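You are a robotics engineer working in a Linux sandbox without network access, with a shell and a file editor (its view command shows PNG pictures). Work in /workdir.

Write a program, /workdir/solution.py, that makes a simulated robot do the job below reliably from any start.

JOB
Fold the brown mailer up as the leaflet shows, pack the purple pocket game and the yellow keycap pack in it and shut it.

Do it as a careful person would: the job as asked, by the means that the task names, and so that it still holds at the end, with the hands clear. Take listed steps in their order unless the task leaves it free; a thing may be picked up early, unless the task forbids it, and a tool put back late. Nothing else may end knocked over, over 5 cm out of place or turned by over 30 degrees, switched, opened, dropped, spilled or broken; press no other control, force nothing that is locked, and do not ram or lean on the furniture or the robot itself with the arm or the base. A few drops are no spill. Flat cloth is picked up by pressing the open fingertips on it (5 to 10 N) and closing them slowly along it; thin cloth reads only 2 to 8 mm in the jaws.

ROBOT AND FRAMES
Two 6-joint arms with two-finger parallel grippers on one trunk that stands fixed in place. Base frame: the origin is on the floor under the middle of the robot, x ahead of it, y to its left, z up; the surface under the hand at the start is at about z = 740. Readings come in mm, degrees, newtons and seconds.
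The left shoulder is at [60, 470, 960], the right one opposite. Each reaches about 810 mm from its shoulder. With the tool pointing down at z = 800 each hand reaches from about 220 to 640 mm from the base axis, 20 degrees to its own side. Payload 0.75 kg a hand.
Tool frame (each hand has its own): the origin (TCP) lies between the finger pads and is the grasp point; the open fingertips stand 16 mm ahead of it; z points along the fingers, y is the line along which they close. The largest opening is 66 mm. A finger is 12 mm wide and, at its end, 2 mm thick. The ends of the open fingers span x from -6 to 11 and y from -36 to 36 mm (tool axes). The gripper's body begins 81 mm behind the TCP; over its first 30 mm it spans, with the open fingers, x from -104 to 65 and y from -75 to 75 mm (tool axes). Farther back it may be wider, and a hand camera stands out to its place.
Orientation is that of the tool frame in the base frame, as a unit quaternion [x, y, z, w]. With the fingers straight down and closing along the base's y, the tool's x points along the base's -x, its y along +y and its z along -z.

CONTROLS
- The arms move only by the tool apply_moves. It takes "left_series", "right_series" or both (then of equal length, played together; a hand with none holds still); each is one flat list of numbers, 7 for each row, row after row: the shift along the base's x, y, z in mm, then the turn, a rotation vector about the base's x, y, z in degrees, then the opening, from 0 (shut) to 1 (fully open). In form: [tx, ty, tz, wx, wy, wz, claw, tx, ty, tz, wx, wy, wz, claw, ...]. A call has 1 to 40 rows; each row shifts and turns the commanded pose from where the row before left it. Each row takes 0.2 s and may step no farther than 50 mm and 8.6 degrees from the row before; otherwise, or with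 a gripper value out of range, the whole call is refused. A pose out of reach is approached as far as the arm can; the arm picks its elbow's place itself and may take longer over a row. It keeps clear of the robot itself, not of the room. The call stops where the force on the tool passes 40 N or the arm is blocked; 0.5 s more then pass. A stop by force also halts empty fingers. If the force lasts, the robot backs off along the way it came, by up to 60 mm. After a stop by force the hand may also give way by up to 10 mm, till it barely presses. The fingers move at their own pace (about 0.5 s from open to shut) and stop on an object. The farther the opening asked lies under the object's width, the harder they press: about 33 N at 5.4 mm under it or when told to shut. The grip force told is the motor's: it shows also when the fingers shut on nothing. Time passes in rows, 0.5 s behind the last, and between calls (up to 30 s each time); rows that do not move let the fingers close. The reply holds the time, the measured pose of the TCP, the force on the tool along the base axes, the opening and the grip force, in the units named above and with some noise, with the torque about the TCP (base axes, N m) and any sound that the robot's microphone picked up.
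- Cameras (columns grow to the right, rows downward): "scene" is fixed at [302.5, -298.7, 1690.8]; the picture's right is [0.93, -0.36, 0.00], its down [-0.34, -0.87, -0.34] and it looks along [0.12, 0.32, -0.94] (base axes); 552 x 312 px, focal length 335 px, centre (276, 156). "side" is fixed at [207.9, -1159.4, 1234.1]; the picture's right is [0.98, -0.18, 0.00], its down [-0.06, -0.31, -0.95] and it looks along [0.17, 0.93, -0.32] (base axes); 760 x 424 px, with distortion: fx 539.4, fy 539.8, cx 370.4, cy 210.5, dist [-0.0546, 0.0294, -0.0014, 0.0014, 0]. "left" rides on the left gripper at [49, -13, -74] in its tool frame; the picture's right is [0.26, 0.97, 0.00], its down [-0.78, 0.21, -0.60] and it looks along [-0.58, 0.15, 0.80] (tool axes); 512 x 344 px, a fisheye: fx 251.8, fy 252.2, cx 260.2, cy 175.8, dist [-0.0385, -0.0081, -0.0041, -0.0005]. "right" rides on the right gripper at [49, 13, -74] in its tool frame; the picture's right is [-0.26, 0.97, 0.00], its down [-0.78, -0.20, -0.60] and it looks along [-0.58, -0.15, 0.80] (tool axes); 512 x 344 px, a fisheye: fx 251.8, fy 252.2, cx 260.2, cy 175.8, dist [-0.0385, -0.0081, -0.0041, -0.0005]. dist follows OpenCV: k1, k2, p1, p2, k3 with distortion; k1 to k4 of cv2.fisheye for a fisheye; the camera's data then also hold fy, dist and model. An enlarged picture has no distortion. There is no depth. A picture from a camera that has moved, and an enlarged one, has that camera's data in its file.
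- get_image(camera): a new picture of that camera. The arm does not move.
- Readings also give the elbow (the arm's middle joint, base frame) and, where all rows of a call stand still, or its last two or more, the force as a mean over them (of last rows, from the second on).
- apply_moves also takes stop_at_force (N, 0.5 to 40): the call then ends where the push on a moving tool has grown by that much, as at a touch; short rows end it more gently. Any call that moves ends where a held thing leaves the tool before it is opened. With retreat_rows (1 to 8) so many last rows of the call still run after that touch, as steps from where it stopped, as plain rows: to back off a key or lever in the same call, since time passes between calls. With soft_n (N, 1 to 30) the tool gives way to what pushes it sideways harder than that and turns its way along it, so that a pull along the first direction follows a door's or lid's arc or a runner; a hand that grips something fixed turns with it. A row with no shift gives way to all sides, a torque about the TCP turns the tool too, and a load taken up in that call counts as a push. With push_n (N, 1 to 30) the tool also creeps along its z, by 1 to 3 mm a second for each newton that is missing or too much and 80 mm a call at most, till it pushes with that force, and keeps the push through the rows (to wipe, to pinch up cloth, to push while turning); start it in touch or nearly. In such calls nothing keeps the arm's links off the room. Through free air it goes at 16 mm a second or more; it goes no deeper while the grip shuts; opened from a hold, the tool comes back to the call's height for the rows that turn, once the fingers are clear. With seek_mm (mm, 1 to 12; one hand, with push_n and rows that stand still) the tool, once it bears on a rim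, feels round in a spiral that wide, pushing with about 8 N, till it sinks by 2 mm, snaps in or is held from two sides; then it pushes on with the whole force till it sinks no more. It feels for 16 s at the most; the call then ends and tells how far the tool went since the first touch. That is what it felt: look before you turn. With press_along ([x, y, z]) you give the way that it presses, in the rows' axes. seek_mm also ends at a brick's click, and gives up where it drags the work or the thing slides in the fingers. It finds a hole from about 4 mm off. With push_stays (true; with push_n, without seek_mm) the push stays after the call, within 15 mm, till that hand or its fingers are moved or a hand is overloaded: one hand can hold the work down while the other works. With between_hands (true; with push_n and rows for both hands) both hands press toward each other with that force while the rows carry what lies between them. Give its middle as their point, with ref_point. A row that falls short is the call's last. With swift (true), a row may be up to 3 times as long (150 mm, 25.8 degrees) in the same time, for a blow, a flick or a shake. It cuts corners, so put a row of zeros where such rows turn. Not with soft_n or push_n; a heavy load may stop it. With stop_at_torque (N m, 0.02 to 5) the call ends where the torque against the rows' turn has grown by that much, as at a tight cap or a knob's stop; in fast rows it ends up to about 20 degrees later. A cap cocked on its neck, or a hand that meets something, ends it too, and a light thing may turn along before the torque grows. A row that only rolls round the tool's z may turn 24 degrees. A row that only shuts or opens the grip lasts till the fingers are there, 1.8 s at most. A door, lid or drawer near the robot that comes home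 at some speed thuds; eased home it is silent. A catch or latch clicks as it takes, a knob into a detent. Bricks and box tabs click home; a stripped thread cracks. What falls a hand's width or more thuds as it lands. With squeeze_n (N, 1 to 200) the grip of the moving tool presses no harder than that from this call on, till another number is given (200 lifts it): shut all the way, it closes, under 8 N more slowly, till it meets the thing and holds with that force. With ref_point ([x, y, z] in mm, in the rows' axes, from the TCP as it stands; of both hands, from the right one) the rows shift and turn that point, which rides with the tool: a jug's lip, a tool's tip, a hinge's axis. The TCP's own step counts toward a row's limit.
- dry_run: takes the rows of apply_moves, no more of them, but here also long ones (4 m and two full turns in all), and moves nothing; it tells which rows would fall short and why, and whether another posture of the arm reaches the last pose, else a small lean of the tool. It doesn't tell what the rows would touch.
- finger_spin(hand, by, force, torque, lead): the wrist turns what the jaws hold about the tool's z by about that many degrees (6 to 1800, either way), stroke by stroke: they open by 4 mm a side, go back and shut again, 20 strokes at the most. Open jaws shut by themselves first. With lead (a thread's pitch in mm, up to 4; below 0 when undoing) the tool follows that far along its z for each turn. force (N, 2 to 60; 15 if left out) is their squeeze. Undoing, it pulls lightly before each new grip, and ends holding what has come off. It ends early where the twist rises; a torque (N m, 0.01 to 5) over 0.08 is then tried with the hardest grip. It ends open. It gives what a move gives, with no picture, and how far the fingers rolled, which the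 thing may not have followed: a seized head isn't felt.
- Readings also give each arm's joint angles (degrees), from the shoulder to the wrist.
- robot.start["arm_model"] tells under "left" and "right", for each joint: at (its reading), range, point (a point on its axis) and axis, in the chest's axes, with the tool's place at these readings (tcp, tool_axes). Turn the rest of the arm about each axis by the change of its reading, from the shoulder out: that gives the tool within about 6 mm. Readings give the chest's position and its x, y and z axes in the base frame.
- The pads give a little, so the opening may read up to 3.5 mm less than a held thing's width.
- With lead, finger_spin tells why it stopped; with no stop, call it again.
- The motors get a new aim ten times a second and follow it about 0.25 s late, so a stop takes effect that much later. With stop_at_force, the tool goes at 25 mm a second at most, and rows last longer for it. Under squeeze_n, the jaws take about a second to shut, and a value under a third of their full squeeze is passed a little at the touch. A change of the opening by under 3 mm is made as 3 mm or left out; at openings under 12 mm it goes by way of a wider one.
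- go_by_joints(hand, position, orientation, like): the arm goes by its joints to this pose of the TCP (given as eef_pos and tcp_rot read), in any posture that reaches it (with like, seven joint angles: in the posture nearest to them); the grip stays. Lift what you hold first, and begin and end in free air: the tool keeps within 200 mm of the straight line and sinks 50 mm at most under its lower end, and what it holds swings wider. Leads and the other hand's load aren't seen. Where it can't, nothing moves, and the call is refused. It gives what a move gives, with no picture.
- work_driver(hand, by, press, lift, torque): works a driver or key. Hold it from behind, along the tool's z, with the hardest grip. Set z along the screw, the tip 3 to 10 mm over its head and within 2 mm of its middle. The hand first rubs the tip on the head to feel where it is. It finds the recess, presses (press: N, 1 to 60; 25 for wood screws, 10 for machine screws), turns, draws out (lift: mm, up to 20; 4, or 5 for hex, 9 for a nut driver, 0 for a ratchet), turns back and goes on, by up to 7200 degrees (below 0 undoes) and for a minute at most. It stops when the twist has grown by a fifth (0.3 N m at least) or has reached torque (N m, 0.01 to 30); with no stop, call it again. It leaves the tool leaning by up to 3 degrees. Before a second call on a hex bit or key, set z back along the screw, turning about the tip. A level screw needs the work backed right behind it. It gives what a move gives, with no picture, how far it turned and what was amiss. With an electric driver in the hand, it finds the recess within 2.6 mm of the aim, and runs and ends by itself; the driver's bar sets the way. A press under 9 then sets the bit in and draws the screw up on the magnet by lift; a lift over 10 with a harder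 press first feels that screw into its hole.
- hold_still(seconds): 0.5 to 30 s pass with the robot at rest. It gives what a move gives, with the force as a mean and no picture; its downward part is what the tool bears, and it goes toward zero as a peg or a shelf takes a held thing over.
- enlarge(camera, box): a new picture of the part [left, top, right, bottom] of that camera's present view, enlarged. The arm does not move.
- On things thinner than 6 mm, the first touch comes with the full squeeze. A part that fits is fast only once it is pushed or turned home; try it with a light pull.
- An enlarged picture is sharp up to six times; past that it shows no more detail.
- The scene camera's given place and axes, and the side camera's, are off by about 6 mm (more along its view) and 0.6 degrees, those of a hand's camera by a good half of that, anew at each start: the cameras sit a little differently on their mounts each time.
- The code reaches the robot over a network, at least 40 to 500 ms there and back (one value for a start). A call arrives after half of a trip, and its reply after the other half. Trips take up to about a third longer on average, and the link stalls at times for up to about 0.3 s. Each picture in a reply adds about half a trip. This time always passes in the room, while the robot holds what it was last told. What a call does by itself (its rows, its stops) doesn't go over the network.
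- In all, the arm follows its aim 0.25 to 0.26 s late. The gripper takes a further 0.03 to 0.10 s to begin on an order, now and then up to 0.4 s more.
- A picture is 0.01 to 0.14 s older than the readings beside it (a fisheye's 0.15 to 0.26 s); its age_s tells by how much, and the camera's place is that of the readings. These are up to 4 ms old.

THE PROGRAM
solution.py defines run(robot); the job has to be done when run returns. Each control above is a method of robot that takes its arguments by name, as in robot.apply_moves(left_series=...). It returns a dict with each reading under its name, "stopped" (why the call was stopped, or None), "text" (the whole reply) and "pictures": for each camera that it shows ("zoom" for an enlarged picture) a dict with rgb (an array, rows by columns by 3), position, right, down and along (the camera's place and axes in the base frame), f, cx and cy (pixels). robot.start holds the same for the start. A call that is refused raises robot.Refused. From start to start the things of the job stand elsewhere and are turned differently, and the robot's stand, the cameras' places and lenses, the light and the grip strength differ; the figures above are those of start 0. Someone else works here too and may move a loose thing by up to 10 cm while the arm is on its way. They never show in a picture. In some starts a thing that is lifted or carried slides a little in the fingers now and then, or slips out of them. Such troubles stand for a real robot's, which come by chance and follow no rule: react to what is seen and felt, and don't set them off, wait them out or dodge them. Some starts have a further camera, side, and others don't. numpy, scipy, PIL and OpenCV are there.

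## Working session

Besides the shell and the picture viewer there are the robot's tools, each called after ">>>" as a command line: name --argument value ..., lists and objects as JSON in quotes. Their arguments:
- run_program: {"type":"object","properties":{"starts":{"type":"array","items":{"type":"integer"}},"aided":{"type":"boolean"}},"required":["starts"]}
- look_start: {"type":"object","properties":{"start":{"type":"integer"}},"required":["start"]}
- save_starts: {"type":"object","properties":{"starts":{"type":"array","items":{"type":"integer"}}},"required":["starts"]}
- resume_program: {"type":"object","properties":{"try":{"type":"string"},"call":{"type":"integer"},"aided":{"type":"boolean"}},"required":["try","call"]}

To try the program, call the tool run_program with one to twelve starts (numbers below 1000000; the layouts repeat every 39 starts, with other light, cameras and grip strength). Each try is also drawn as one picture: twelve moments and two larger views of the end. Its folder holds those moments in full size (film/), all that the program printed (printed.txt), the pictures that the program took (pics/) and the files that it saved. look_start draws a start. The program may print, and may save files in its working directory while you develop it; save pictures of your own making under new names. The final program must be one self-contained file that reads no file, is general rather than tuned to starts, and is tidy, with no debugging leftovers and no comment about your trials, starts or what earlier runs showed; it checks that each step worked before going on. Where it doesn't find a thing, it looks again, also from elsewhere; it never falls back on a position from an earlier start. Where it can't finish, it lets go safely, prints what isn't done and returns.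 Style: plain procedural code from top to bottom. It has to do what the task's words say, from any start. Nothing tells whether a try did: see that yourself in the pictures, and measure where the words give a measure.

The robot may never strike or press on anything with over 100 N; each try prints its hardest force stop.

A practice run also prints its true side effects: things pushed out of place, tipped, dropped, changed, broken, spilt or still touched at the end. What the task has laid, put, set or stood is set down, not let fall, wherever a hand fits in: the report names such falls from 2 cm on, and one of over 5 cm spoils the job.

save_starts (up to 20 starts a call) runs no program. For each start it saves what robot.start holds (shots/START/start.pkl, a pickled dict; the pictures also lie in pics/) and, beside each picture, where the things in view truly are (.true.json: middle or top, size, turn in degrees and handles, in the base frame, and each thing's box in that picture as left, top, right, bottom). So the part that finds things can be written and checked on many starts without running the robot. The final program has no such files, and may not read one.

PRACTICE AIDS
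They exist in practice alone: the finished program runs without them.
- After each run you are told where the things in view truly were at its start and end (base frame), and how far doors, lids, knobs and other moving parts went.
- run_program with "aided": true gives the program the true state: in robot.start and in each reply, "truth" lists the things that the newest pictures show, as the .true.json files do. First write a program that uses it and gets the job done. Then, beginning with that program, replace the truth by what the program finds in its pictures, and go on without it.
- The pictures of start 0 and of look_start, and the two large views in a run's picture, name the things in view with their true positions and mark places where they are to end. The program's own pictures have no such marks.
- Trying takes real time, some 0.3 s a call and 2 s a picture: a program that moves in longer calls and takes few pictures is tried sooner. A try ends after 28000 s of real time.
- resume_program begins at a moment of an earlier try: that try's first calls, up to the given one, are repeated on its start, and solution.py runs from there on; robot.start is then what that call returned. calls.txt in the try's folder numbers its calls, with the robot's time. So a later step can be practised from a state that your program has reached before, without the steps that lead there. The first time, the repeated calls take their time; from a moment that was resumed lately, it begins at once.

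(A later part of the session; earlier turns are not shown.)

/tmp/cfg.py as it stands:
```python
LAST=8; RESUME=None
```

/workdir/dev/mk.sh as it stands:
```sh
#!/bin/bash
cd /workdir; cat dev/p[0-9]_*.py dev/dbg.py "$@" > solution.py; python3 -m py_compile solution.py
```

```bash
cd /workdir/dev; cat p5_*.py
```

```text
# ---------------------------------------------------------------- moves in the mailer frame

# Ways to pin the mailer with two fingertips: (u, v, z), lean, opening, push inward and down, height of hovering.
HOLDS = {"ear": ((81, 97, 2), (25, 0, -90), 34, (0, 15), 30),
         "side": ((2, 134, 2), (33, 0, 90), 60, (0, 24), 25),
         "floor": ((-4, 97, 3.5), (-2.5, -8, 180), 60, (0, 22), 70),
         "rim": ((-21, 66, 62.5), (52, 0, 90), 47, (3, 24), 20),
         "edge": ((-27, 77, 62.6), (38, 0, 90), 34, (3, 27), 20)}
WEDGE = np.array([(x * (6 + 0.31 * back) + 1, y * (1.5 + 0.43 * back), -back)      # points on the shut fingers
                  for back in range(0, 44, 2) for x in (-1, 0, 1) for y in (-1, 0, 1)])


class Blocked(Exception):
    """A move that was stopped, or a grip that missed."""


def at(state, pose, opening=0.0, force=(0, 0, 0)):
    """A row whose pose and force are given in the mailer frame."""
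    mailer = on_table(state["place"])
    return row(mailer @ pose, opening, mailer[:3, :3] @ np.asarray(force, float))


def finger_at(point, rotation, opening, toward):
    """Pose that puts one fingertip on the point; the other finger lies toward the given direction."""
    side = np.sign(rotation[:, 1] @ np.asarray(toward, float))
    return frame(np.asarray(point, float) + side * rotation[:, 1] * opening / 2, rotation)


def on_panel(folds, name, point):
    """Where a point of the flat blank gets to."""
    return carry(panel_frames(folds)[name], point)


def against(folds, name, spot, rotation, clear=0.0):
    """Pose of the shut fingers that just touch a panel's outer face, with their tips over the spot."""
    panel, outline = panel_frames(folds)[name], PANELS[name]["outline"].astype(np.float32)
    local = WEDGE @ (panel[:3, :3].T @ rotation).T + (*spot, 0)
    depth = max(point[2] for point in local if cv2.pointPolygonTest(outline, tuple(point[:2]), True) > -1)
    return frame(carry(panel, (*spot, -depth - clear)), rotation)


def travel(state, hand, *stops, step=30):
    if not move(state, step, **{hand: stops}):
        raise Blocked()


def work(state, hand, path, **options):
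    """Plays rows in which the hand touches something."""
    if not follow(state, {hand: path}, HANDS, **options):
        raise Blocked()


def steer(state, hand, path, rows=6, most=50):
    """Follows a path against a load, making up after every few rows for how far the soft arm has given way."""
    trim = np.zeros(3)
    for first in range(0, len(path), rows):
        part = path[first:first + rows]
        work(state, hand, [(shifted(pose, trim), opening, force) for pose, opening, force in part])
        miss = (part[-1][0] - hand_pose(state, hand))[:3, 3]
        if abs(miss[2]) > most:
            raise Blocked()
        trim = np.clip(trim + 0.7 * miss, -12, 12)


def back_off(state, hand):
    """Opens the jaws a little and draws the fingers out along their length, then up."""
    pose, opening = hand_pose(state, hand), min(width(state, hand) + 14, WIDEST)
    drawn = [pose @ frame((0, 0, -back)) for back in (0, 0, 0, 6, 20, 45, 70)]
    path = drawn + [shifted(drawn[-1], (0, 0, up)) for up in (25, 50)]
    follow(state, {hand: [row(pose, opening) for pose in path]}, HANDS, squeeze_n=200)
    state["picked"] = None


def press_down(state, hand, pose, opening, force):
    """Sets the fingertips down from above the pose and presses there."""
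    path = route(state, hand, [at(state, shifted(pose, (0, 0, 8)), opening)], 8)
    path += [at(state, shifted(pose, (0, 0, up)), opening) for up in (5, 2.5, 0)]
    work(state, hand, path + [at(state, pose, opening, np.array(force) * part) for part in (0.3, 0.65, 1)])


def hold_pose(hand, kind):
    (u, v, z), angles, opening, (inward, down), _ = HOLDS[kind]
    return frame((u, SIDE[hand] * v, z), lean(hand, *angles)), opening, (0, -SIDE[hand] * inward, -down)


def release(state):
    """Lifts the hand that holds the mailer, if one does, and takes it aside."""
    if state["holder"]:
        (hand, kind), state["holder"] = state["holder"], None
        pose, opening, _ = state["last"][hand] or row(hand_pose(state, hand), width(state, hand))
        way = np.array([0, 0, 0.5]) - 0.6 * pose[:3, 2]
        path = [shifted(pose, way * part * (HOLDS[kind][4] + 15)) for part in (0, 0.1, 0.3, 0.6, 1)]
        path += [shifted(path[-1], (0, SIDE[hand] * out, out / 2)) for out in (30, 60)]
        follow(state, {hand: [row(pose, opening) for pose in path]}, HANDS)
        stand_by(state, hand)


def holding(state, hand, kind):
    """Whether this hand's fingertips still press on their spot."""
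    miss = inverse(on_table(state["place"])) @ hand_pose(state, hand) - hold_pose(hand, kind)[0]
    return state["holder"] == (hand, kind) and state["last"][hand] and np.linalg.norm(miss[:2, 3]) < 7


def hold(state, hand, kind):
    """Pins the mailer with this hand, unless it still does so."""
    pose, opening, force = hold_pose(hand, kind)
    hover = shifted(pose, (0, 0, HOLDS[kind][4]))
    for _ in range(4):
        if holding(state, hand, kind):
            return
        release(state)
        before = state["place"]
        travel(state, hand, at(state, shifted(hover, (0, SIDE[hand] * 50, 60)), opening), at(state, hover, opening))
        state["holder"] = (hand, kind)
        look(state, [OTHER[hand]])
        if np.abs(state["place"] - before).max() < 8:
            press_down(state, hand, pose, opening, force)
            look(state, [OTHER[hand]])
    if not holding(state, hand, kind):
        raise Blocked()


def slide(state, goal, also=None):
    """Slides the mailer to the goal under the holder's fingertips; the other hand may ride along in a pose."""
    hand, start = state["holder"][0], state["place"]
    grip, opening, force = hold_pose(*state["holder"])
    grip[:2, 3] = (inverse(on_table(start)) @ hand_pose(state, hand))[:2, 3]
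    reach = np.linalg.norm(goal[:2] - start[:2]) + 2.5 * abs(goal[2] - start[2])
    paths = {hand: [at(state, grip, opening, (0, 0, -8))]}
    for place in steps(start, goal, count=int(reach / 7) + 2):
        if not state["folds"].get("back"):
            place[0] = min(place[0], room_ahead(state, *place[1:]))
        state["place"] = place
        pose = on_table(place) @ grip
        way = pose[:3, 3] - paths[hand][-1][0][:3, 3]
        paths[hand].append(row(pose, opening, 2.8 * way / (np.linalg.norm(way) + 1e-6) + (0, 0, -8)))
        if also is not None:
            paths.setdefault(OTHER[hand], []).append(at(state, also))
    paths[hand] += [at(state, grip, opening, np.array(force) * part) for part in (0.4, 0.7, 1)]
    if not follow(state, paths, HANDS):
        raise Blocked()


def bring_to(state, hand, kind, goal):
    """Slides the mailer until it lies near the goal, aiming beyond that once it has fallen short."""
    beyond = 0
    for _ in range(4):
        if (np.abs(state["place"] - goal) < (8, 20, 4.5)).all():
            return
        try:
            hold(state, hand, kind)
            slide(state, goal + beyond)
        except Blocked:
            release(state)
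        look(state, [OTHER[hand]])
        beyond = 0.7 * np.clip(goal - state["place"], (-10, -10, -4), (10, 10, 4))
    if (np.abs(state["place"] - goal) > (25, 30, 10)).any():
        raise Stuck("the mailer could not be slid into place")


def make_room(state, hand, behind, ahead):
    """Has the other hand slide the mailer to where this one can work on it."""
    bring_to(state, OTHER[hand], "side", work_place(state, [hand], behind, ahead))


def folded(state, wanted):
    return all(low <= state["folds"].get(name, 0) <= high for name, (low, high) in wanted.items())


def attempt(state, hand, kind, action, name, choices):
    """Acts on a panel with one hand while the other holds, and looks; tells whether all went smoothly."""
    before = None
    try:
        if kind:
            hold(state, OTHER[hand], kind)
        place = state["place"]
        action(state, hand, name)
        before = place
    except Blocked:
        back_off(state, hand)
    stand_by(state, hand, x=state["place"][0] + 45 if "front ear" in name else 335)
    look(state, [hand], choices)
    return before is not None and (np.abs(state["place"] - before) < (6, 6, 3.5)).all()


def do_step(state, hand, kind, action, wanted, choices):
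    """Repeats an action until the creases are within their wanted ranges."""
    name = next(iter(wanted))
    for _ in range(4):
        if folded(state, wanted):
            return
        attempt(state, hand, kind, action, name, choices)
    if not folded(state, wanted):
        raise Stuck("the " + name + " panel would not fold")


def angles_of(name, *angles):
    return [{name: angle} for angle in angles]
```

```bash
cd /workdir/dev; cat p6_*.py
```

```text
# ---------------------------------------------------------------- raising a flat panel

def hook_pose(name, spot, rotation, angle, opening):
    """The inner finger stands on the spot; the hand is turned about it like the panel."""
    panel = PANELS[name]
    return finger_at((*spot, CARD - 1), turn(panel["axis"] * angle) @ rotation, opening, panel["outward"])


def hook(state, hand, name):
    """Creases a flat panel a little: one fingertip pins the card by the crease, the other lifts the free edge."""
    s, outward, gap = SIDE[hand], PANELS[name]["outward"], 6
    edge, angles = {"wing": ((171, s * 119.5), (0, -15, 0)), "front": ((-109.5, s * 45), (10, 0, -90)),
                    "inner": ((-4, s * 201.7), (0, -10, 180))}[name.split()[-1]]
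    spot, rotation = np.array(edge) + outward[:2] * (gap - WIDEST), lean(hand, *angles)
    flat = hook_pose(name, spot, rotation, -2.6, WIDEST)
    travel(state, hand, *[at(state, shifted(flat, (0, s * out, up)), WIDEST) for out, up in ((20, 110), (0, 30))])
    press_down(state, hand, flat, WIDEST, (0, 0, -18))
    work(state, hand, [at(state, shifted(flat, -outward * gap / 2 * part), 15, (0, 0, -18))
                       for part in (0, 0.3, 0.6, 1, 1)], squeeze_n=13)
    if width(state, hand) < 40:
        raise Blocked()
    poses = [hook_pose(name, spot, rotation, angle, width(state, hand)) for angle in steps(-2.6, 29, count=11)]
    work(state, hand, [at(state, pose, 15, (0, 0, -15)) for pose in poses])
    rest(state, 4)
    if width(state, hand) < 40:
        raise Blocked()
    state["folds"][name] = 12
    poses = [hook_pose(name, spot, rotation, angle, WIDEST) for angle in steps(29, 29, -2.6, count=4)]
    path = [at(state, pose, WIDEST, (0, 0, -6)) for pose in poses]
    path += [at(state, shifted(flat, (0, 0, up)), WIDEST) for up in (0, 3, 8, 20, 45, 75, 105)]
    work(state, hand, path, squeeze_n=200)


def lift_edge(state, hand, kind, name):
    """Sees to it that a finger fits under the panel's free edge."""
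    do_step(state, hand, kind, hook, {name: (3, 110)}, [{}])


# ---------------------------------------------------------------- the back and front walls

def wing_grip(hand, back, wing, reach):
    """Jaws astride the hand's own lid wing, with the tips that far from its crease."""
    grip = frame((178, SIDE[hand] * (72.3 + reach), CARD / 2), rz(-SIDE[hand] * 24) @ lean(hand, 90) @ rz(180))
    return panel_frames({"back": back, hand + " wing": wing})[hand + " wing"] @ grip


def swing_back(state, hand, name):
    """Takes the lid by its raised wing, swings it up with the back wall, and on over the base."""
    def grip(back, wing, reach=22, opening=0):
        return at(state, wing_grip(hand, back, wing, reach), opening)

    def scoop(v, z, opening):
        rotation = wing_grip(hand, 0, 43, 0)[:3, :3]
        return at(state, finger_at((178, SIDE[hand] * v, z), rotation, opening, (0, 0, 1)), opening)

    lift_edge(state, hand, "side", hand + " wing")
    travel(state, hand, at(state, frame((150, SIDE[hand] * 130, 120), lean(hand, 10, 0, 60)), 44),
           scoop(140, 60, 44), scoop(134, 20, 44), step=20)
    keys = steps((134, 20, 44), (130, 4, 44), (113, 3.5, 44), (104, 6, 34), (94, 10.5, 16), count=4)
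    work(state, hand, [scoop(*key) for key in keys] + [grip(0, 43)] * 4, squeeze_n=20)
    if width(state, hand) < 1:
        raise Blocked()
    work(state, hand, [grip(*key) for key in steps((0, 43), (30, 30), (60, 10), (90, 0))])
    if width(state, hand) < 1:
        raise Blocked()
    state["folds"].update({"back": 85, "lid": 5})
    slide(state, work_place(state, [hand], 218, 80), wing_grip(hand, 90, 0, 22))
    look(state, HANDS)
    work(state, hand, [grip(*key) for key in steps((90, 0), (110, 0), (130, 0), (148, -3))])
    rest(state, 4)
    work(state, hand, [grip(*key) for key in steps((148, -3), (88, -6), count=10)])
    work(state, hand, [grip(88, 0, reach, 40) for reach in (22, 22, 22, 35, 50, 70, 90, 120)], squeeze_n=200)
    state["folds"].update({"lid": 0, hand + " wing": 4})


OVERBEND = [(146, 8), (152, 14), (156, 19), (159, 23)]      # angle aimed at and force that set a wall upright


def press_back(state, hand, name):
    """Pushes the back wall far over with the fingertips, so that it springs back to upright."""
    def push(angle, clear=0, force=0):
        rotation = lean(hand, np.interp(angle, (90, 140), (60, 30)), np.interp(angle, (90, 140), (24, 16)), -90)
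        return at(state, against({"back": angle}, "back", (102, s * 58), rotation, clear), 0, (0, 0, -force))

    s, now = SIDE[hand], state["folds"]["back"]
    travel(state, hand, row(shifted(push(now, 10)[0], (0, s * 110, 50))), push(now, 10))
    path = [push(*key) for key in steps((now, 10), (now, 0), count=3) + steps((now, 0), (115, 0), (138, 0))]
    work(state, hand, path + [push(angle, 0, force) for angle, force in OVERBEND for _ in range(2)])
    rest(state, 4)
    keys = steps((159, 0, 23), (140, 0, 0), count=3) + steps((140, 0, 0), (110, 0, 0), (88, 10, 0), count=5)
    path = [push(*key) for key in keys]
    work(state, hand, path + [row(shifted(path[-1][0], (0, s * out, 0.4 * out))) for out in (20, 50, 80, 110)])
    state["folds"].update({side + " back ear": -12 for side in HANDS})


def press_front(state, hand, name):
    """Gets one finger under the front wall's raised edge and pushes the wall far over, near the holding hand."""
    def by_edge(angle, depth, out=0, up=0):
        point = on_panel({"front": angle}, "front", (-109.5, v, 0)) + rotation[:, 2] * depth + (-out, 0, up)
        return at(state, finger_at(point, rotation, 50, (1, 0, 0)), 50)

    def by_face(radius, angle, opening, force=0):
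        point = on_panel({"front": angle}, "front", (-52.5 - radius, v, 0))
        return at(state, finger_at(point, rotation, opening, (1, 0, 0)), opening, (0, 0, -force))

    lift_edge(state, hand, "side", name)
    rotation, v, now = lean(hand, 25, -15, -90), -SIDE[hand] * 50, min(state["folds"]["front"], 70)
    travel(state, hand, by_edge(now, 7, 8, 90), by_edge(now, 7, 8, 30), by_edge(now, 8, 8))
    keys = steps((now, 8, 8), (now, 8, 0), count=2) + steps((now, 8, 0), (max(now, 45), 7, 0), (72, 13, 0), count=8)
    path = [by_edge(*key) for key in keys]
    path += [by_face(*key) for key in steps((44, 75, 50), (46, 120, 30), (50, 140, 24), count=7)]
    work(state, hand, path + [by_face(50, angle, 24, force) for angle, force in OVERBEND for _ in range(2)])
    rest(state, 4)
    keys = steps((50, 159, 24, 23), (48, 141, 28, 0), count=3)
    keys += steps((48, 141, 28), (46, 110, 40), (50, 80, 50), count=5)
    path = [by_face(*key) for key in keys]
    work(state, hand, path + [row(shifted(path[-1][0], (0, 0, up)), 50) for up in (15, 35, 60)])
    state["folds"].update({side + " front ear": -8 for side in HANDS})


# ---------------------------------------------------------------- ears and wings

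def astride(hand, sign, inner, outer, v, z, tilt=66, trail=0):
    """Jaws from the side about the front (-1) or back (1) wall; the tips stand inner and outer mm inside it."""
    yaw = 7 + 0.4 * trail if sign < 0 else -0.6 * trail
    rotation = rz(SIDE[hand] * yaw) @ lean(hand, tilt, 0, -90)
    return finger_at((sign * (52.5 - inner), SIDE[hand] * v, z), rotation, inner - outer, (sign, 0, 0)), inner - outer


def fold_in(state, hand, name):
    """Sweeps an ear or a wing inward and pinches it against its wall, so that it springs back to square."""
    def key(inner, outer, v, z, *more):
        return at(state, *astride(hand, sign, inner + slant * z, outer + slant * z, crease + v, z, *more))

    sign = -1 if "front" in name else 1
    if "ear" in name:
        crease, slant, first, radii, heights, tilts = 81.5, 0, -30, (41, 33), (17, 38), (50, 66)
    else:
        crease, slant, first, radii, heights, tilts = 73.8, -0.035, -10, (35, 37), (96, 108), (60, 66)
    arc = []
    for angle in range(first, 91, 10):
        radius, z, tilt, trail, opening = (np.interp(angle, (35, 90), ends)
                                           for ends in (radii, heights, tilts, (15, 0), (20, radii[1] + 15)))
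        inner = radius * np.sin(np.radians(angle))
        arc.append((inner, inner - opening, radius * np.cos(np.radians(angle)), z, tilt, trail))
    (inner, outer, _, low, *slope), high = arc[0], heights[1]
    inner, outer = min(inner - 1.5, -14), min(outer - 1.5, -34)
    travel(state, hand, key(inner, outer, 100, low + 40, *slope), key(inner, outer, radii[0] + 8, low + 3, *slope))
    pinch = steps(arc[-1][:3], (31, -14, -11.5), (25, -6, -21.5), (19, -1.5, -28.5), (12.3, -1.5, -29.5), count=3)
    steer(state, hand, [key(*values) for values in arc], 3)
    work(state, hand, [key(*values, high) for values in pinch])
    rest(state, 4)
    loosen = steps(pinch[-1], (26, -1.5, -25.5), (33, -1.5, -9.5), (33, -1.5, 2.5), (30, -4, 28.5), count=3)
    path = [key(*values, high) for values in loosen]
    work(state, hand, path + [key(30, -4, 60, high + 12), key(30, -4, 92, high + 30)])


# ---------------------------------------------------------------- the double side walls

# Angles of the outer wall, its top and the inner wall, then the opening and the hand's tilt.
CARRY_KEYS = [(0, 1, 15, 0, 48), (3, 5, 21, 0, 50), (15, 9, 24, 0, 54), (35, 14, 28, 10, 56), (60, 23, 32, 45, 52),
              (80, 31, 36, 60, 45), (88, 40, 38, 56, 32)]
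# The same angles, then how far along the inner wall the finger bears, and the hand's tilt.
ROLL_KEYS = [(90, 48, 40, 42, 24), (90, 68, 36, 44, 16), (90, 92, 34, 48, 11), (90, 96, 44, 50, 9)]
AGAIN_KEYS = [(50, 50, 50, 40, 60), (70, 52, 50, 40, 40), (90, 58, 50, 42, 18)]


def side_pose(hand, upper, opening, tilt):
    """The upper, later inner, fingertip stands at (v, z) of the hand's own side."""
    s = SIDE[hand]
    rotation = lean(hand, tilt, np.interp(tilt, (11, 18, 30), (-30, -22, -8)))
    point = (np.interp(tilt, (9, 18), (11, -1)), s * upper[0], upper[1])
    return finger_at(point, rotation, opening, rx(-s * tilt) @ (0, s, 0)), opening


def inner_spot(outer, top, inner, along):
    """(v, z) of a point on the inner wall's outer face, that far from its crease."""
    folds = {"left outer": outer, "left top": top, "left inner": inner}
    return on_panel(folds, "left inner", (0, 147.1 + along, 0))[1:]


def carry_pose(hand, outer, top, inner, opening, tilt):
    """The upper finger bears the inner wall's free edge, and further on its face."""
    slope = np.radians(max(outer + top + inner, 113 - tilt))
    tip = inner_spot(outer, top, inner, 54.6) - 12 * np.array([np.cos(slope), np.sin(slope)])
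    return side_pose(hand, tip, opening, tilt)


def roll_pose(hand, outer, top, inner, along, tilt):
    """One fingertip backs the outer wall, the other bears on the inner wall."""
    upper = inner_spot(outer, top, inner, along)
    normal = np.array([np.sin(np.radians(outer)), -np.cos(np.radians(outer))])
    opening = (((83.2, 1.5) - upper) @ normal + 1.5) / np.sin(np.radians(outer + tilt))
    return side_pose(hand, upper, opening, tilt)[0], opening


def raise_side(state, hand):
    """Gets the fingers under the inner wall's edge and carries it up and over, with the outer wall between them."""
    lift_edge(state, hand, "floor", hand + " inner")
    travel(state, hand, at(state, *side_pose(hand, (215, 70), 0, 46)), at(state, *side_pose(hand, (212, 12), 0, 46)))
    poses = [side_pose(hand, key[:2], 0, key[2]) for key in steps((212, 12, 46), (207, 5, 47), (196, 4, 48), count=3)]
    poses += [carry_pose(hand, *key) for key in steps(*CARRY_KEYS[:4], count=4) + steps(*CARRY_KEYS[3:], count=5)]
    work(state, hand, [at(state, *pose) for pose in poses])
    return [ROLL_KEYS[0]] + steps(*ROLL_KEYS, count=4)


def retake_side(state, hand):
    """Sets the jaws about a side that has sprung back half rolled."""
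    pose, _ = roll_pose(hand, *AGAIN_KEYS[0])
    travel(state, hand, *[at(state, pose @ frame((0, 0, -back)), WIDEST) for back in (90, 45)])
    work(state, hand, [at(state, pose @ frame((0, 0, -back)), WIDEST) for back in (30, 15, 5, 0)])
    return steps(*AGAIN_KEYS, *ROLL_KEYS[2:], count=4)


def pinch_side(state, hand, pose):
    """Squeezes a rolled side, afresh as long as its tabs drag on the floor, then wipes them down into their slots."""
    for _ in range(5):
        work(state, hand, [at(state, pose)] * 3, squeeze_n=200)
        if width(state, hand) < 10.5:
            break
        work(state, hand, [at(state, pose, width(state, hand) + 7)] * 3)
    keys = [(0, 0)] * 3 + steps((0, 0), (1, 10), (3, 14), (4.5, 17), (4.5, 17), count=3)
    path = [at(state, shifted(pose, (0, 0, -down)), 0, (0, 0, -force)) for down, force in keys]
    work(state, hand, path, squeeze_n=12)
    path = [at(state, shifted(pose, (0, 0, up)), 24) for up in (-5, -5, 0, 8, 25, 45, 65, 90)]
    work(state, hand, path, squeeze_n=200)


def roll_side(state, hand):
    """Raises the outer wall, and rolls its top and the inner wall over the ears."""
    keys = retake_side(state, hand) if state["folds"].get(hand + " top", 0) > 42 else raise_side(state, hand)
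    steer(state, hand, [at(state, *roll_pose(hand, *key)) for key in keys], 4)
    jaws = inverse(on_table(state["place"])) @ hand_pose(state, hand)
    inner_tip = carry(jaws, (0, -SIDE[hand] * width(state, hand) / 2, 0))
    along = np.clip(np.linalg.norm(inner_tip[1:] - (SIDE[hand] * 78, 58)), 40, 51)
    keys = steps((90, 96, 44, along, 9), (90, 85, 80, along - 2, 7), (90, 72, 108, along - 2.5, 5.5), count=5)
    work(state, hand, [at(state, *roll_pose(hand, *key)) for key in keys])
    pinch_side(state, hand, roll_pose(hand, *keys[-1])[0])


def pinch_again(state, hand):
    """Sets the jaws over a side that stands but has not locked."""
    pose = roll_pose(hand, 90, 72, 108, 46, 3)[0]
    travel(state, hand, *[at(state, shifted(pose, (0, 0, up)), 44) for up in (100, 60)])
    work(state, hand, [at(state, shifted(pose, (0, 0, up)), 44) for up in (45, 30, 15, 5, 0)])
    pinch_side(state, hand, pose)


def side_choices(hand):
    names = [hand + " " + name for name in ("outer", "top", "inner")]
    return [dict(zip(names, angles)) for angles in
            ((90, 87, 92), (0, 0, 0), (0, 1, 13), (20, 5, 15), (45, 20, 20), (50, 50, 50), (66, 55, 55))]


# ---------------------------------------------------------------- the lid

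def flap_grip(hand, back, flap, reach):
    """Jaws astride the tuck flap from the hand's own side, with the tips that far inside its edge."""
    grip = frame((240, SIDE[hand] * 67.2, CARD / 2), rz(-SIDE[hand] * 30) @ lean(hand, 90) @ rz(180))
    return panel_frames({"back": back, "flap": flap})["flap"] @ grip @ frame((0, 0, reach))


def fold_flap(state, hand, name):
    def grip(flap, reach=17, opening=0):
        return at(state, flap_grip(hand, upright, flap, reach), opening)

    upright, now = state["folds"]["back"] + state["folds"].get("lid", 0), state["folds"].get("flap", 0)
    travel(state, hand, grip(now, -70, 30), grip(now, -15, 30))
    work(state, hand, [grip(now, reach, 30) for reach in (-5, 5, 12, 17)] + [grip(now)] * 4, squeeze_n=10)
    if width(state, hand) < 1:
        raise Blocked()
    work(state, hand, [grip(flap) for flap in steps(now, 122, count=20)])
    rest(state, 4)
    work(state, hand, [grip(flap) for flap in steps(122, 72, count=8)])
    work(state, hand, [grip(72, reach, 26) for reach in (17, 17, 10, 0, -15, -40, -70)], squeeze_n=200)


# Angles of the lid and the flap, the fingertips' ways from the crease, the rear one's clearance, and the hand's tilt.
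CORNER_KEYS = [(0, 66, 35, -8, 13, 30), (14, 78, 35, 8, 7, 28), (25, 80, 35, 15, 0, 26), (45, 92, 35, 20, 0, 18),
               (54, 112, 34, 20, 0, 12), (69, 111, 29, 20, 0, 12), (70, 80, 22, 20, 0, 12), (75, 76, 15, 20, 0, 12)]


def corner_pose(hand, lid, flap, ahead, behind, clear, tilt):
    """One fingertip on the lid behind the flap's crease, the other ahead of it on the flap; and their joint force."""
    frames = panel_frames({"back": 89, "lid": lid, "flap": flap})
    rear = carry(frames["lid"], (211.2 - behind, -SIDE[hand] * 12, -clear))
    front = carry(frames["flap"], (211.2 + ahead, -SIDE[hand] * 12, 0))
    chord = rear - front
    pitch = ry(np.degrees(np.arctan2(-chord[2], chord[0])))
    on_flap = max(flap - 66, 0) / ahead
    on_lid = (6.0 * (11 + 0.41 * lid) - on_flap * (101.7 * np.cos(np.radians(flap)) + ahead)) / (101.7 - behind)
    force = on_flap * frames["flap"][:3, 2] + max(on_lid, 0) * frames["lid"][:3, 2]
    middle = (rear + front) / 2 + pitch[:, 2] * 6 * np.sin(np.radians(tilt))
    return frame(middle, pitch @ lean(hand, tilt, 0, -90)), np.linalg.norm(chord), force


def tuck_flap(state, hand):
    """Brings the lid down with its flap bent in behind the front wall, and lets the flap spring against that wall."""
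    pose, opening, _ = corner_pose(hand, *CORNER_KEYS[0])
    hold(state, OTHER[hand], "edge")
    travel(state, hand, *[at(state, shifted(pose, (0, SIDE[hand] * v, z)), opening) for v, z in ((150, 30), (0, 18))])
    travel(state, hand, at(state, shifted(pose, (0, 0, 4)), opening), step=10)
    steer(state, hand, [at(state, *corner_pose(hand, *key)) for key in steps(*CORNER_KEYS)], most=14)


def shut_lid(state, hand, name):
    """Tucks the flap in, unless it is in already, and presses the lid home."""
    def on_lid(lid, pitch, force):
        point = on_panel({"back": 89, "lid": lid}, "lid", (191.2, -SIDE[hand] * 12, -1.5))
        return at(state, finger_at(point, ry(pitch) @ lean(hand, 14, 0, -90), 26, (-1, 0, 0)), 26, (0, 0, -force))

    start = (76, -35, 3)
    if folded(state, {"lid": (58, 100), "flap": (85, 120)}):
        start = (state["folds"]["lid"] - 5, -15, 0)
        travel(state, hand, *[row(shifted(on_lid(*start)[0], (0, 0, up)), 26) for up in (70, 10)])
    else:
        tuck_flap(state, hand)
    release(state)
    steer(state, hand, [on_lid(*key) for key in steps(start, (82, 0, 3), (90, 8, 4), count=5)], 5, 9)
    work(state, hand, [on_lid(91, 8, force) for force in (6, 6, 6, 9, 9, 9)])
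    rest(state, 4)
    top = on_lid(91, 8, 0)[0]
    work(state, hand, [row(shifted(top, (0, SIDE[hand] * up / 3, up)), 26) for up in (0, 8, 25, 50, 80)])
```

```bash
cd /workdir/dev; cat p7_*.py; cat g.py; cat dbg.py; cat go.sh; cat lk.py
```

```text
# ---------------------------------------------------------------- the packs

def pack_grip(hand):
    """The hand in a pack's frame; it leans so as to keep its camera off the raised lid."""
    return frame((0, 0, 5), lean(hand, 0, -14, 180))


def grip_place(state, hand, place):
    """Of the two ways round to take a pack, the one that the wrist reaches best and that clears the robot's stand."""
    def cost(turned):
        pose = on_table(turned) @ pack_grip(hand)
        return abs(posture(state["arm"][hand], pose)[5] + 60) + 20 * awkwardness(state, hand, pose)

    return min((place + (0, 0, half) for half in (0, 180)), key=cost)


def pick(state, name):
    """Takes a pack off the table by its long sides; returns the hand."""
    for _ in range(5):
        place = state["packs"][name]
        hand = "left" if place[1] > 0 else "right"
        grip = on_table(grip_place(state, hand, place)) @ pack_grip(hand)
        try:
            travel(state, hand, row(shifted(grip, (0, 0, 130)), WIDEST), row(shifted(grip, (0, 0, 60)), WIDEST))
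            views = [take_view(state, camera, grip[:3, 3]) for camera in [hand] + fixed_cameras(state)]
            if not find_pack(state, name, views, place):
                look_for(state, hand, name)
                continue
            shift = state["packs"][name] - place
            if np.linalg.norm(shift[:2]) > 15 or abs((shift[2] + 90) % 180 - 90) > 20:
                continue
            grip = min((on_table(state["packs"][name] + (0, 0, half)) @ pack_grip(hand) for half in (0, 180)),
                       key=lambda pose: np.abs(pose - grip)[:3, :3].max())
            travel(state, hand, row(shifted(grip, (0, 0, 30)), WIDEST), row(grip, WIDEST), step=8)
            work(state, hand, [row(grip)] * 4, squeeze_n=20)
            work(state, hand, [row(shifted(grip, (0, 0, up))) for up in (3, 9, 16)])
            if holds_pack(state, hand, name):
                state["picked"] = hand, name
                return hand
        except Blocked:
            pass
        back_off(state, hand)
    raise Stuck("the " + name + " could not be picked up")


def holds_pack(state, hand, name):
    return -5 < width(state, hand) - PACKS[name]["width"] < 3


def look_for(state, hand, name):
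    """Looks for a pack all over the table, from several poses; tells whether it was found."""
    views = []
    for x, y, z, *angles in SIGHT_POSES[1::3]:
        move(state, **{hand: [row(frame((x, SIDE[hand] * y, z + 80), lean(hand, *angles)), WIDEST)]})
        views.append(take_view(state, hand))
    stand_by(state, hand)
    return find_pack(state, name, views + [take_view(state, camera) for camera in state["lenses"]])


def carry_pack(state, hand, name, grip, poses, step):
    """Carries a pack through poses of its own frame; tells whether it is still held."""
    path = route(state, hand, [row(pose @ grip) for pose in poses], step)
    return follow(state, {hand: path}, HANDS, carrying=True) and holds_pack(state, hand, name)


def let_go(state, hand, name, rises):
    pose, opening = state["last"][hand][0], min(PACKS[name]["width"] + 10, WIDEST)
    path = [row(shifted(pose, (0, 0, up)), opening) for up in (1, 1, 1) + rises]
    follow(state, {hand: path}, HANDS, squeeze_n=200)
    state["picked"] = None


def put_down(state, hand, name, height):
    """Carries the held pack at that height to a free spot at the hand's own side; tells whether it lies there."""
    spots = [np.array([x, SIDE[hand] * 425.0, 0]) for x in (380, 340, 420, 460)]
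    spot = min(spots, key=lambda place: (np.abs(state["blocked"] - place[:2]) < (70, 55)).all(axis=1).sum())
    grip = pack_grip(hand)
    here = on_table(place_of(hand_pose(state, hand) @ inverse(grip)))
    across = [shifted(pose, (0, 0, height)) for pose in (here, on_table(spot))]
    if not (carry_pack(state, hand, name, grip, across, 20)
            and carry_pack(state, hand, name, grip, [shifted(on_table(spot), (0, 0, -1))], 5)):
        return False
    let_go(state, hand, name, (8, 25, 50, 80))
    state["packs"][name] = spot
    stand_by(state, hand)
    return True


def set_aside(state, name):
    """Moves a pack out of the way of the folding, if it lies in it."""
    for _ in range(4):
        if abs(state["packs"][name][1]) > 375:
            return
        hand = pick(state, name)
        if not put_down(state, hand, name, 16):
            back_off(state, hand)
            look_for(state, hand, name)
    raise Stuck("the " + name + " could not be moved aside")


def lower_into_box(state, hand, name, u, z):
    """Carries a pack over the side wall and down to its place, anew if it meets a wall; tells whether it is there."""
    def through(step, *points):
        return carry_pack(state, hand, name, grip, [on_table(state["place"]) @ frame(point) for point in points], step)

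    grip, beside = pack_grip(hand), (0, SIDE[hand] * 160, 74)
    way = [(0, SIDE[hand] * 250, 18), beside]
    for _ in range(3):
        if not through(25, *way):
            return False
        look(state, [OTHER[hand]])
        grip = held_pack(state, hand, name, grip)
        if through(25, (0, 0, 74)) and through(8, (0, 0, z + 4), (u, 0, z + 2), (u, 0, z - 1)):
            if (hand_pose(state, hand) @ inverse(grip))[2, 3] < TABLE + z + 8:
                return True
        if not holds_pack(state, hand, name):
            return False
        way = [(0, 0, 74), beside]
    raise Stuck("the " + name + " would not go in")


def in_box(state, point):
    return (np.abs(carry(inverse(on_table(state["place"])), (*point[:2], 0))[:2]) < (50, 75)).all()


def pack_in(state, name, u, z):
    """Lays a pack in the box, that far behind its middle and that high; one that slips is looked for."""
    for _ in range(4):
        hand = pick(state, name)
        look(state, [OTHER[hand]])
        if lower_into_box(state, hand, name, u, z):
            let_go(state, hand, name, (8, 20, 45, 75, 95))
            move(state, **{hand: [at(state, frame((-30, SIDE[hand] * 200, 115)) @ pack_grip(hand), WIDEST)]})
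            stand_by(state, hand)
            break
        over_box = in_box(state, hand_pose(state, hand)[:3, 3])
        back_off(state, hand)
        stand_by(state, hand)
        found = look_for(state, hand, name)
        if over_box and (not found or in_box(state, state["packs"][name])):
            break
    else:
        raise Stuck("the " + name + " could not be packed")
    del state["packs"][name]


# ---------------------------------------------------------------- the job

def clear_table(state):
    survey(state, calibrate(state))
    stand_by(state, *HANDS)
    for name in PACKS:
        set_aside(state, name)


def lay_out(state):
    """Slides the blank nearly square to the robot, clear of the leaflet, and picks the hand to raise the lid."""
    def flat_place(side):
        y, yaw = SIDE[side] * 65.0, SIDE[side] * 8.0
        return np.array([min(max(300, state["edge"] + 65), room_ahead(state, y, yaw)), y, yaw])

    def effort(side):
        return sum(awkwardness(state, side, on_table(place) @ hold_pose(side, "ear")[0])
                   for place in (state["place"], flat_place(state["lead"]))) - 0.01 * SIDE[side] * state["place"][1]

    state["lead"] = max(HANDS, key=lambda side: flat_place(side)[0] + 0.02 * SIDE[side] * state["place"][1])
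    bring_to(state, min(HANDS, key=effort), "ear", flat_place(state["lead"]))
    release(state)
    views = take_views(state, HANDS)
    move(state, **{side: [row(frame((330, SIDE[side] * 170, 850), lean(side, 25, -10, 0)), WIDEST)] for side in HANDS})
    learn_from(state, views + [take_view(state, side) for side in HANDS], False)
    stand_by(state, *HANDS)


def raise_back(state):
    choices = angles_of("back", 78, 15, 30, 45, 60) + [{"back": 0, state["lead"] + " wing": wing} for wing in (0, 14)]
    do_step(state, state["lead"], "side", swing_back, {"back": (60, 100)}, choices)


def set_walls(state):
    hand = state["lead"]
    make_room(state, hand, 205, 110)
    lift_edge(state, hand, "side", "front")
    make_room(state, hand, 110, 170)
    do_step(state, hand, "side", press_back, {"back": (84, 100)}, angles_of("back", 87, 78))
    make_room(state, hand, 205, 90)
    do_step(state, hand, "side", press_front, {"front": (83, 100)}, angles_of("front", 86, 0, 13, 30, 50, 70))


def fold_ears(state):
    for hand in (state["lead"], OTHER[state["lead"]]):
        for ear, behind, ahead in ((hand + " front ear", 195, 90), (hand + " back ear", 110, 170)):
            make_room(state, hand, behind, ahead)
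            do_step(state, hand, "side", fold_in, {ear: (70, 115)}, angles_of(ear, 92, -10, 10))
    bring_to(state, state["lead"], "side", work_place(state, HANDS, 180, 148))


def fold_side(state, hand):
    """Rolls one side up until its tabs click home, and presses its top flat."""
    standing, choices = {hand + " outer": (84, 96), hand + " inner": (75, 115)}, side_choices(hand)
    state["clicks"] = 0
    for _ in range(6):
        try:
            hold(state, OTHER[hand], "floor")
            (pinch_again if folded(state, standing) else roll_side)(state, hand)
        except Blocked:
            back_off(state, hand)
        stand_by(state, hand)
        if state["clicks"]:
            state["folds"].update(choices[0])
            break
        look(state, [hand], choices)
    if not folded(state, standing):
        raise Stuck("the " + hand + " side would not lock")
    hold(state, hand, "rim")
    release(state)


def fold_sides(state):
    for hand in (OTHER[state["lead"]], state["lead"]):
        fold_side(state, hand)
    state["folds"].update({"front": 89, "back": 89})


def pack_both(state):
    pack_in(state, "pocket game", 3, 3)
    pack_in(state, "keycap pack", 6, 20)


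def fold_wing(state, hand, kind):
    """Folds a lid wing; short of square it would catch on its wall, so a pinch that went amiss is repeated."""
    wing = hand + " wing"
    choices = [{wing: angle, "lid": 3} for angle in (87, 0, 25, 50)]
    for _ in range(3):
        if attempt(state, hand, kind, fold_in, wing, choices):
            break
    do_step(state, hand, kind, fold_in, {wing: (75, 115)}, choices)


def fold_lid(state):
    do_step(state, "left", "rim", fold_flap, {"flap": (55, 90)}, angles_of("flap", 68, 0, 20, 45))
    for hand in HANDS:
        fold_wing(state, hand, "rim")


def close(state):
    choices = [{"lid": lid, "flap": flap} for lid, flap in
               ((91, 88), (79, 94), (68, 103), (5, 75), (20, 75), (38, 70), (52, 70), (62, 70), (72, 15))]
    choices += [{"lid": 66, "flap": 95, hand + " wing": 0} for hand in HANDS]
    for _ in range(4):
        smooth = attempt(state, "right", None, shut_lid, "lid", choices)
        if smooth and folded(state, {"lid": (83, 100), "flap": (80, 100)}):
            return
        if state["folds"]["lid"] < 20:
            for hand in HANDS[::-1]:
                fold_wing(state, hand, "edge")
    raise Stuck("the lid would not shut")


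JOB = [("making room", clear_table), ("laying the mailer out", lay_out), ("raising the back wall", raise_back),
       ("setting both walls upright", set_walls), ("folding the ears", fold_ears), ("folding the sides", fold_sides),
       ("packing", pack_both), ("folding the flap and the wings", fold_lid), ("shutting the lid", close)]


def let_all_go(state):
    """Sets down or frees whatever the hands hold or pin, and takes them clear."""
    if state["picked"] and holds_pack(state, *state["picked"]):
        put_down(state, *state["picked"], 78)
    for hand in HANDS:
        if not (state["holder"] and state["holder"][0] == hand) and hand_pose(state, hand)[2, 3] < TABLE + 160:
            back_off(state, hand)
    release(state)
    stand_by(state, *HANDS)


def run(robot):
    state = new_state(robot)
    for number, (_, step) in enumerate(JOB):
        try:
            step(state)
        except (Stuck, Blocked, robot.Refused) as trouble:
            print("Stopped:", trouble)
            print("Not done:", ", ".join(name for name, _ in JOB[number:]))
            let_all_go(state)
            return


# ---- dev runner
import traceback,builtins
LOG=open('log.txt','w'); ACTS=[]; NOSIDE=3
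def print(*a): builtins.print(*a,file=LOG,flush=True)
_look,_at,_find,_slide=look,attempt,find_pack,slide
def fresh(st):
    r=st['robot'].last
    return r if r and 'truth' in r else None
class Count2(Count):
    last=None; seen={}
    def __getattr__(s,name):
        f=Count.__getattr__(s,name)
        def g(**k):
            r=f(**k)
            if 'truth' in r: s.last=r; s.seen.update(tdict(r))
            if 'left_width' in r and S: OUT.setdefault('trace',{})[s.n]=(name,[h for h in HANDS if h+'_series' in k],{h:(forward(S[0]['arm'][h],np.array(r[h+'_joint angles'],float)[JOINTS])[0],r[h+'_width'],r[h+'_force']) for h in HANDS},angs(r),trueplace(r) if 'truth' in r and 'brown mailer' in tdict(r) else None,r.get('stopped'),r.get('heard'),S[0].get('place'))
            return r
        return g
S=[]; NOSIDE=3
def tnow(st):
    T=st['robot'].seen
    return {n.replace(' wall top',' top').replace(' wall','').replace('lid wing','wing').replace('tuck ',''):x['now'] for n,x in T.items() if 'now' in x}
def sh(n): return ''.join(w[0] for w in n.split()) if ' ' in n else n[:2].upper()
LV=[None]; _tv=take_views; _held=held_pack
def take_views(st,hands): LV[0]=_tv(st,hands); return LV[0]
def held_pack(st,hand,name,grip):
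    g=_held(st,hand,name,grip); f,v=st['dev']; d=g@inverse(grip); d=inverse(d); T=[x for n,x in st['robot'].seen.items() if n.endswith(name) and 'goal' not in n]
    print('  held',name[:3],'h',f['hits'],'shift',d[:3,3],turn_vector(d[:3,:3]),'est-true',T and carry(f['pose'],(0,0,8.5))-T[0]['centre'],T and T[0].get('tilt'),'@%d'%st['robot'].n)
    OUT['held%d'%st['robot'].n]={'views':slim([v]),'pose':hand_pose(st,hand),'grip':grip,'name':name,'true':T,'place':st['place'],'folds':dict(st['folds'])}
    return g
def look(st,hands,choices=({},)):
    st['robot'].seen={}; before=(st['place'],dict(st['folds']))
    try: _look(st,hands,choices); views=LV[0]; st['nlook']=st.get('nlook',0)+1
    except Stuck: print('  look FAILED hits',st['fitted']['hits']); raise
    T=st['robot'].seen; txt=''
    if 'brown mailer' in T:
        m=T['brown mailer']; tp=np.array([*m['centre'][:2],m['yaw']+90.]); now=tnow(st); names={n for c in choices for n in c}
        txt='d%s t%s '%((st['place']-tp).round(1),m.get('tilt'))+' '.join('%s %d/%d'%(sh(n),st['folds'].get(n,0),a) for n,a in now.items() if n in names or abs(a-st['folds'].get(n,0))>3.5)
    else: tp,now=st['place'],{}; txt=' '.join('%s %d'%(sh(n),st['folds'].get(n,0)) for n in {n for c in choices for n in c})
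    OUT['look%d'%st['nlook']]={'views':slim(views),'truth':tp,'now':now,'choices':choices,'place':st['place'],'folds':dict(st['folds']),'before':before}
    print('  L%d'%st['nlook'],st['place'].round().astype(int),'h%d'%st['fitted']['hits'],txt)
    return views
def attempt(st,hand,kind,action,name,choices):
    def act(*a):
        print(action.__name__,a[1][0],a[2],'@%d'%st['robot'].n); ACTS.append(action.__name__+':'+sh(a[2])); action(*a)
    return _at(st,hand,kind,act,name,choices)
_rs,_pa=roll_side,pinch_again
def roll_side(st,h): print('roll_side',h,'@%d'%st['robot'].n); ACTS.append('roll:'+h); _rs(st,h)
def pinch_again(st,h): print('pinch_again',h,'@%d'%st['robot'].n); ACTS.extend(['again:'+h]*2); _pa(st,h)
def slide(st,goal,also=None):
    print('slide',st['holder'][0][0],goal.round()); return _slide(st,goal,also)
def find_pack(st,name,views,near=None):
    ok=_find(st,name,views,near); T=[x for n,x in st['robot'].seen.items() if n.endswith(name) and 'goal' not in n]
    p=st['packs'].get(name)
    print('  pack',name[:3],ok,p,'%.2f'%st['dev'][0],st['dev'][1],'true',T and (T[0]['centre'],(T[0]['yaw']+90)%180)); st['npack']=st.get('npack',0)+1
    OUT['pack%d'%st['npack']]={'views':slim(views),'near':near,'name':name,'true':T,'st':{k:(dict(st[k]) if k!='place' else st[k]) for k in('place','folds','packs')}}
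    return ok
def run(robot):
    global LAST
    if robot.start['clock']>1:
        found=[]
        for f in sorted(glob.glob('/workdir/runs/*/log.txt'))[::-1]:
            for l in open(f):
                if l.startswith('CK') and abs(float(l.split()[-1])-robot.start['clock'])<4: found.append((f.split('/')[-2],l.split()[1]))
        cands=[(load(robot,*c),c) for c in found]
        st,c=min(cands,key=lambda x:np.abs(np.subtract(x[0]['reply']['left_joint angles']+x[0]['reply']['right_joint angles'],robot.start['left_joint angles']+robot.start['right_joint angles'])).sum()+abs(x[0]['reply']['clock']-robot.start['clock']))
        print('resumed',c); st.setdefault('clicks',0); st.setdefault('picked',None); st['robot']=Count2(robot,st['ncalls']); first=int(c[1])+1
        if LAST<0: LAST=min(first-LAST-1,8)
    else:
        if NOSIDE and int(robot.start['left_eef_pos'][0]*10)%NOSIDE==0: robot.start['pictures'].pop('side',None)
        st=new_state(Count2(robot)); first=0
    S.append(st)
    try:
        for k in range(first,LAST+1):
            JOB[k][1](st); ck(st,str(k))
            if k==0: print('edge',st['edge'],'room',[work_place({**st,'place':[999]},[h],0,150)[0]+150 for h in HANDS])
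        end='DONE'
    except Exception: print(traceback.format_exc()[-900:]); end='FAILED in %d: '%k+traceback.format_exc().splitlines()[-1][-90:]
    finally: dump()
    builtins.print(end,'retries',{a:ACTS.count(a) for a in ACTS if ACTS.count(a)>1},list(st['lenses']),st.get('lead'))


import pickle,glob,os,time
OUT={}
np.set_printoptions(suppress=True,linewidth=200,precision=1)
def tdict(r):
    t=r['truth']; t=t if isinstance(t,list) else t['things']
    return {x['name'].replace('brown mailer ',''):x for x in t}
SHORT={'front wall':'F','back wall':'B','lid':'L','tuck flap':'T'}
for _h in('left','right'):
    for _n,_s in(('front ear','fe'),('back ear','be'),('outer wall','o'),('wall top','t'),('inner wall','i'),('lid wing','w')): SHORT[_h+' '+_n]=_h[0]+_s
def angs(r):
    if 'truth' not in r: return ''
    T=tdict(r); m=T.get('brown mailer',{})
    return '%s %s t%s '%(np.array(m.get('centre',[0])).astype(int),m.get('yaw',-90)+90,m.get('tilt'))+' '.join('%s:%d'%(s,T[n]['now']) for n,s in SHORT.items() if n in T and abs(T[n]['now'])>0.6)
def trueplace(r):
    T=tdict(r); m=T['brown mailer']
    return np.array([*m['centre'][:2],m['yaw']+90.])
def dump(): pickle.dump(OUT,open('out.pkl','wb'))
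def slim(views): return [{k:v[k] for k in('picture','camera','name','angles','doubt')} for v in views]
def rp(st,tag,h,short=False):
    Mi=inverse(on_table(st['place'])); H=Mi@hand_pose(st,h); w=st['reply'][h+'_width']
    print(tag.ljust(6),h[0],carry(H,(0,w/2,0)).round().astype(int),carry(H,(0,-w/2,0)).round().astype(int),'w',w,st['reply'][h+'_grasp_force'],'f',np.round(st['reply'][h+'_force']).astype(int),'' if short else angs(st['reply']),st['reply']['stopped'] or '')
class Count:
    def __init__(s,robot,n=0): s.r=robot; s.n=n; s.start=robot.start; s.Refused=robot.Refused
    def __getattr__(s,name):
        f=getattr(s.r,name)
        def g(**k):
            s.n+=1; r=f(**k)
            if r.get('stopped'): print('   STOP',s.n,r['stopped'][:90])
            if r.get('heard'): print('   HEARD',s.n,r['heard'])
            return r
        return g
def ck(st,name):
    d={k:v for k,v in st.items() if k!='robot'}; d['ncalls']=st['robot'].n
    pickle.dump(d,open('ck_%s.pkl'%name,'wb')); print('CK',name,st['robot'].n,'t',st['reply'].get('clock'))
def load(robot,runno,name):
    st=pickle.load(open(sorted(glob.glob('/workdir/runs/%s*'%runno))[0]+'/ck_%s.pkl'%name,'rb')); st['robot']=Count(robot,st['ncalls']); return st
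#!/bin/bash
# go.sh LAST [run stage]
cd /workdir; if [ -n "$2" ]; then R="('$2','$3')"; else R=None; fi
echo "LAST=$1; RESUME=$R" > /tmp/cfg.py; dev/mk.sh dev/g.py /tmp/cfg.py $X
import pickle,sys,glob
for _f in sorted(glob.glob('/workdir/dev/p[0-9]_*.py')): exec(open(_f).read())
np.set_printoptions(suppress=True,linewidth=200,precision=1)
def getrun(r): return pickle.load(open(sorted(glob.glob('/workdir/runs/%s*'%r))[0]+'/out.pkl','rb'))
def getlook(o,n):
    L=o['look%s'%n]; L['v']=[{**make_view(v['picture'],v['camera']),**v} for v in L['views']]; return L
def overlay(view,place,folds,w=500,half=150,draw=True):
    im=view['picture']['rgb'].copy(); pic=view['picture']
    c=carry(inverse(view['camera']),carry(on_table(place),(20,0,50))); p=pixels(pic,c); r=min(half*pic['f']/np.linalg.norm(c)*1.3,im.shape[1]/2); k=w/2/r
    A=np.array([[k,0,w/2-k*p[0]],[0,k,w*.4-k*p[1]]]); im=cv2.warpAffine(im,A,(w,int(w*.8)),flags=cv2.INTER_CUBIC)
    if draw:
      for name,f in placed(MAILER,on_table(place),folds).items():
        q=pixels(pic,carry(inverse(view['camera'])@f,PANELS[name]['rim'][::2]))@A[:,:2].T+A[:,2]
        for x,y in q: cv2.circle(im,(int(np.clip(x,-9,9999)),int(np.clip(y,-9,9999))),1,(255,0,0),-1)
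    return im[:,:,::-1]
if __name__=='__main__' and sys.argv[0].endswith('lk.py'):
    o=getrun(sys.argv[1]); rows=[]
    for n in sys.argv[2].split(','):
        L=getlook(o,n)
        for c in L['choices']: print(c,[round(agreement([v],on_table(L['place']),{**L['folds'],**c})-agreement([v],on_table(L['place']),{**L['folds'],**L['choices'][0]})) for v in L['v']])
        rows.append(np.hstack([overlay(v,L['place'],L['folds'],400,draw=len(sys.argv)<4) for v in L['v']][-3:]))
    cv2.imwrite('m.png',np.vstack(rows))
```

```bash
cd /workdir/dev; python3 lk.py 090_start181 38; grep -n "L3[6-9]\|L4[0-2]" ../runs/090_start181/log.txt | cut -c1-400
```

```text
{'flap': 68} [0, 0, 0]
{'flap': 0} [-4156, 0, -323]
{'flap': 20} [-959, 0, -188]
{'flap': 45} [-19, 0, -43]
72:  L36 [389  -1   1] h474 d[7.7 1.7 0.8] t0 rt 87/92 ri 92/86 lt 87/93 li 92/85
73:  L37 [389   0   1] h501 d[8.1 2.  0.6] t0 rt 87/94 ri 92/86 lt 87/93 li 92/85
75:  L38 [389  -1   0] h474 d[8.2 1.7 0. ] t0 rt 87/94 ri 92/85 FL 21/67 lt 87/93 li 92/85
77:  L39 [389  -1   0] h469 d[7.7 1.5 0.1] t0 rt 87/94 ri 92/85 FL 21/67 lt 87/93 li 92/85
79:  L40 [389  -1   0] h475 d[7.6 1.8 0.4] t0 rt 87/94 ri 92/85 FL 21/67 lt 87/93 li 92/86
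81:  L41 [388  -1   0] h482 d[7.3 1.9 0.2] t0 rt 87/94 ri 92/85 FL 21/67 lt 87/93 li 92/86
```

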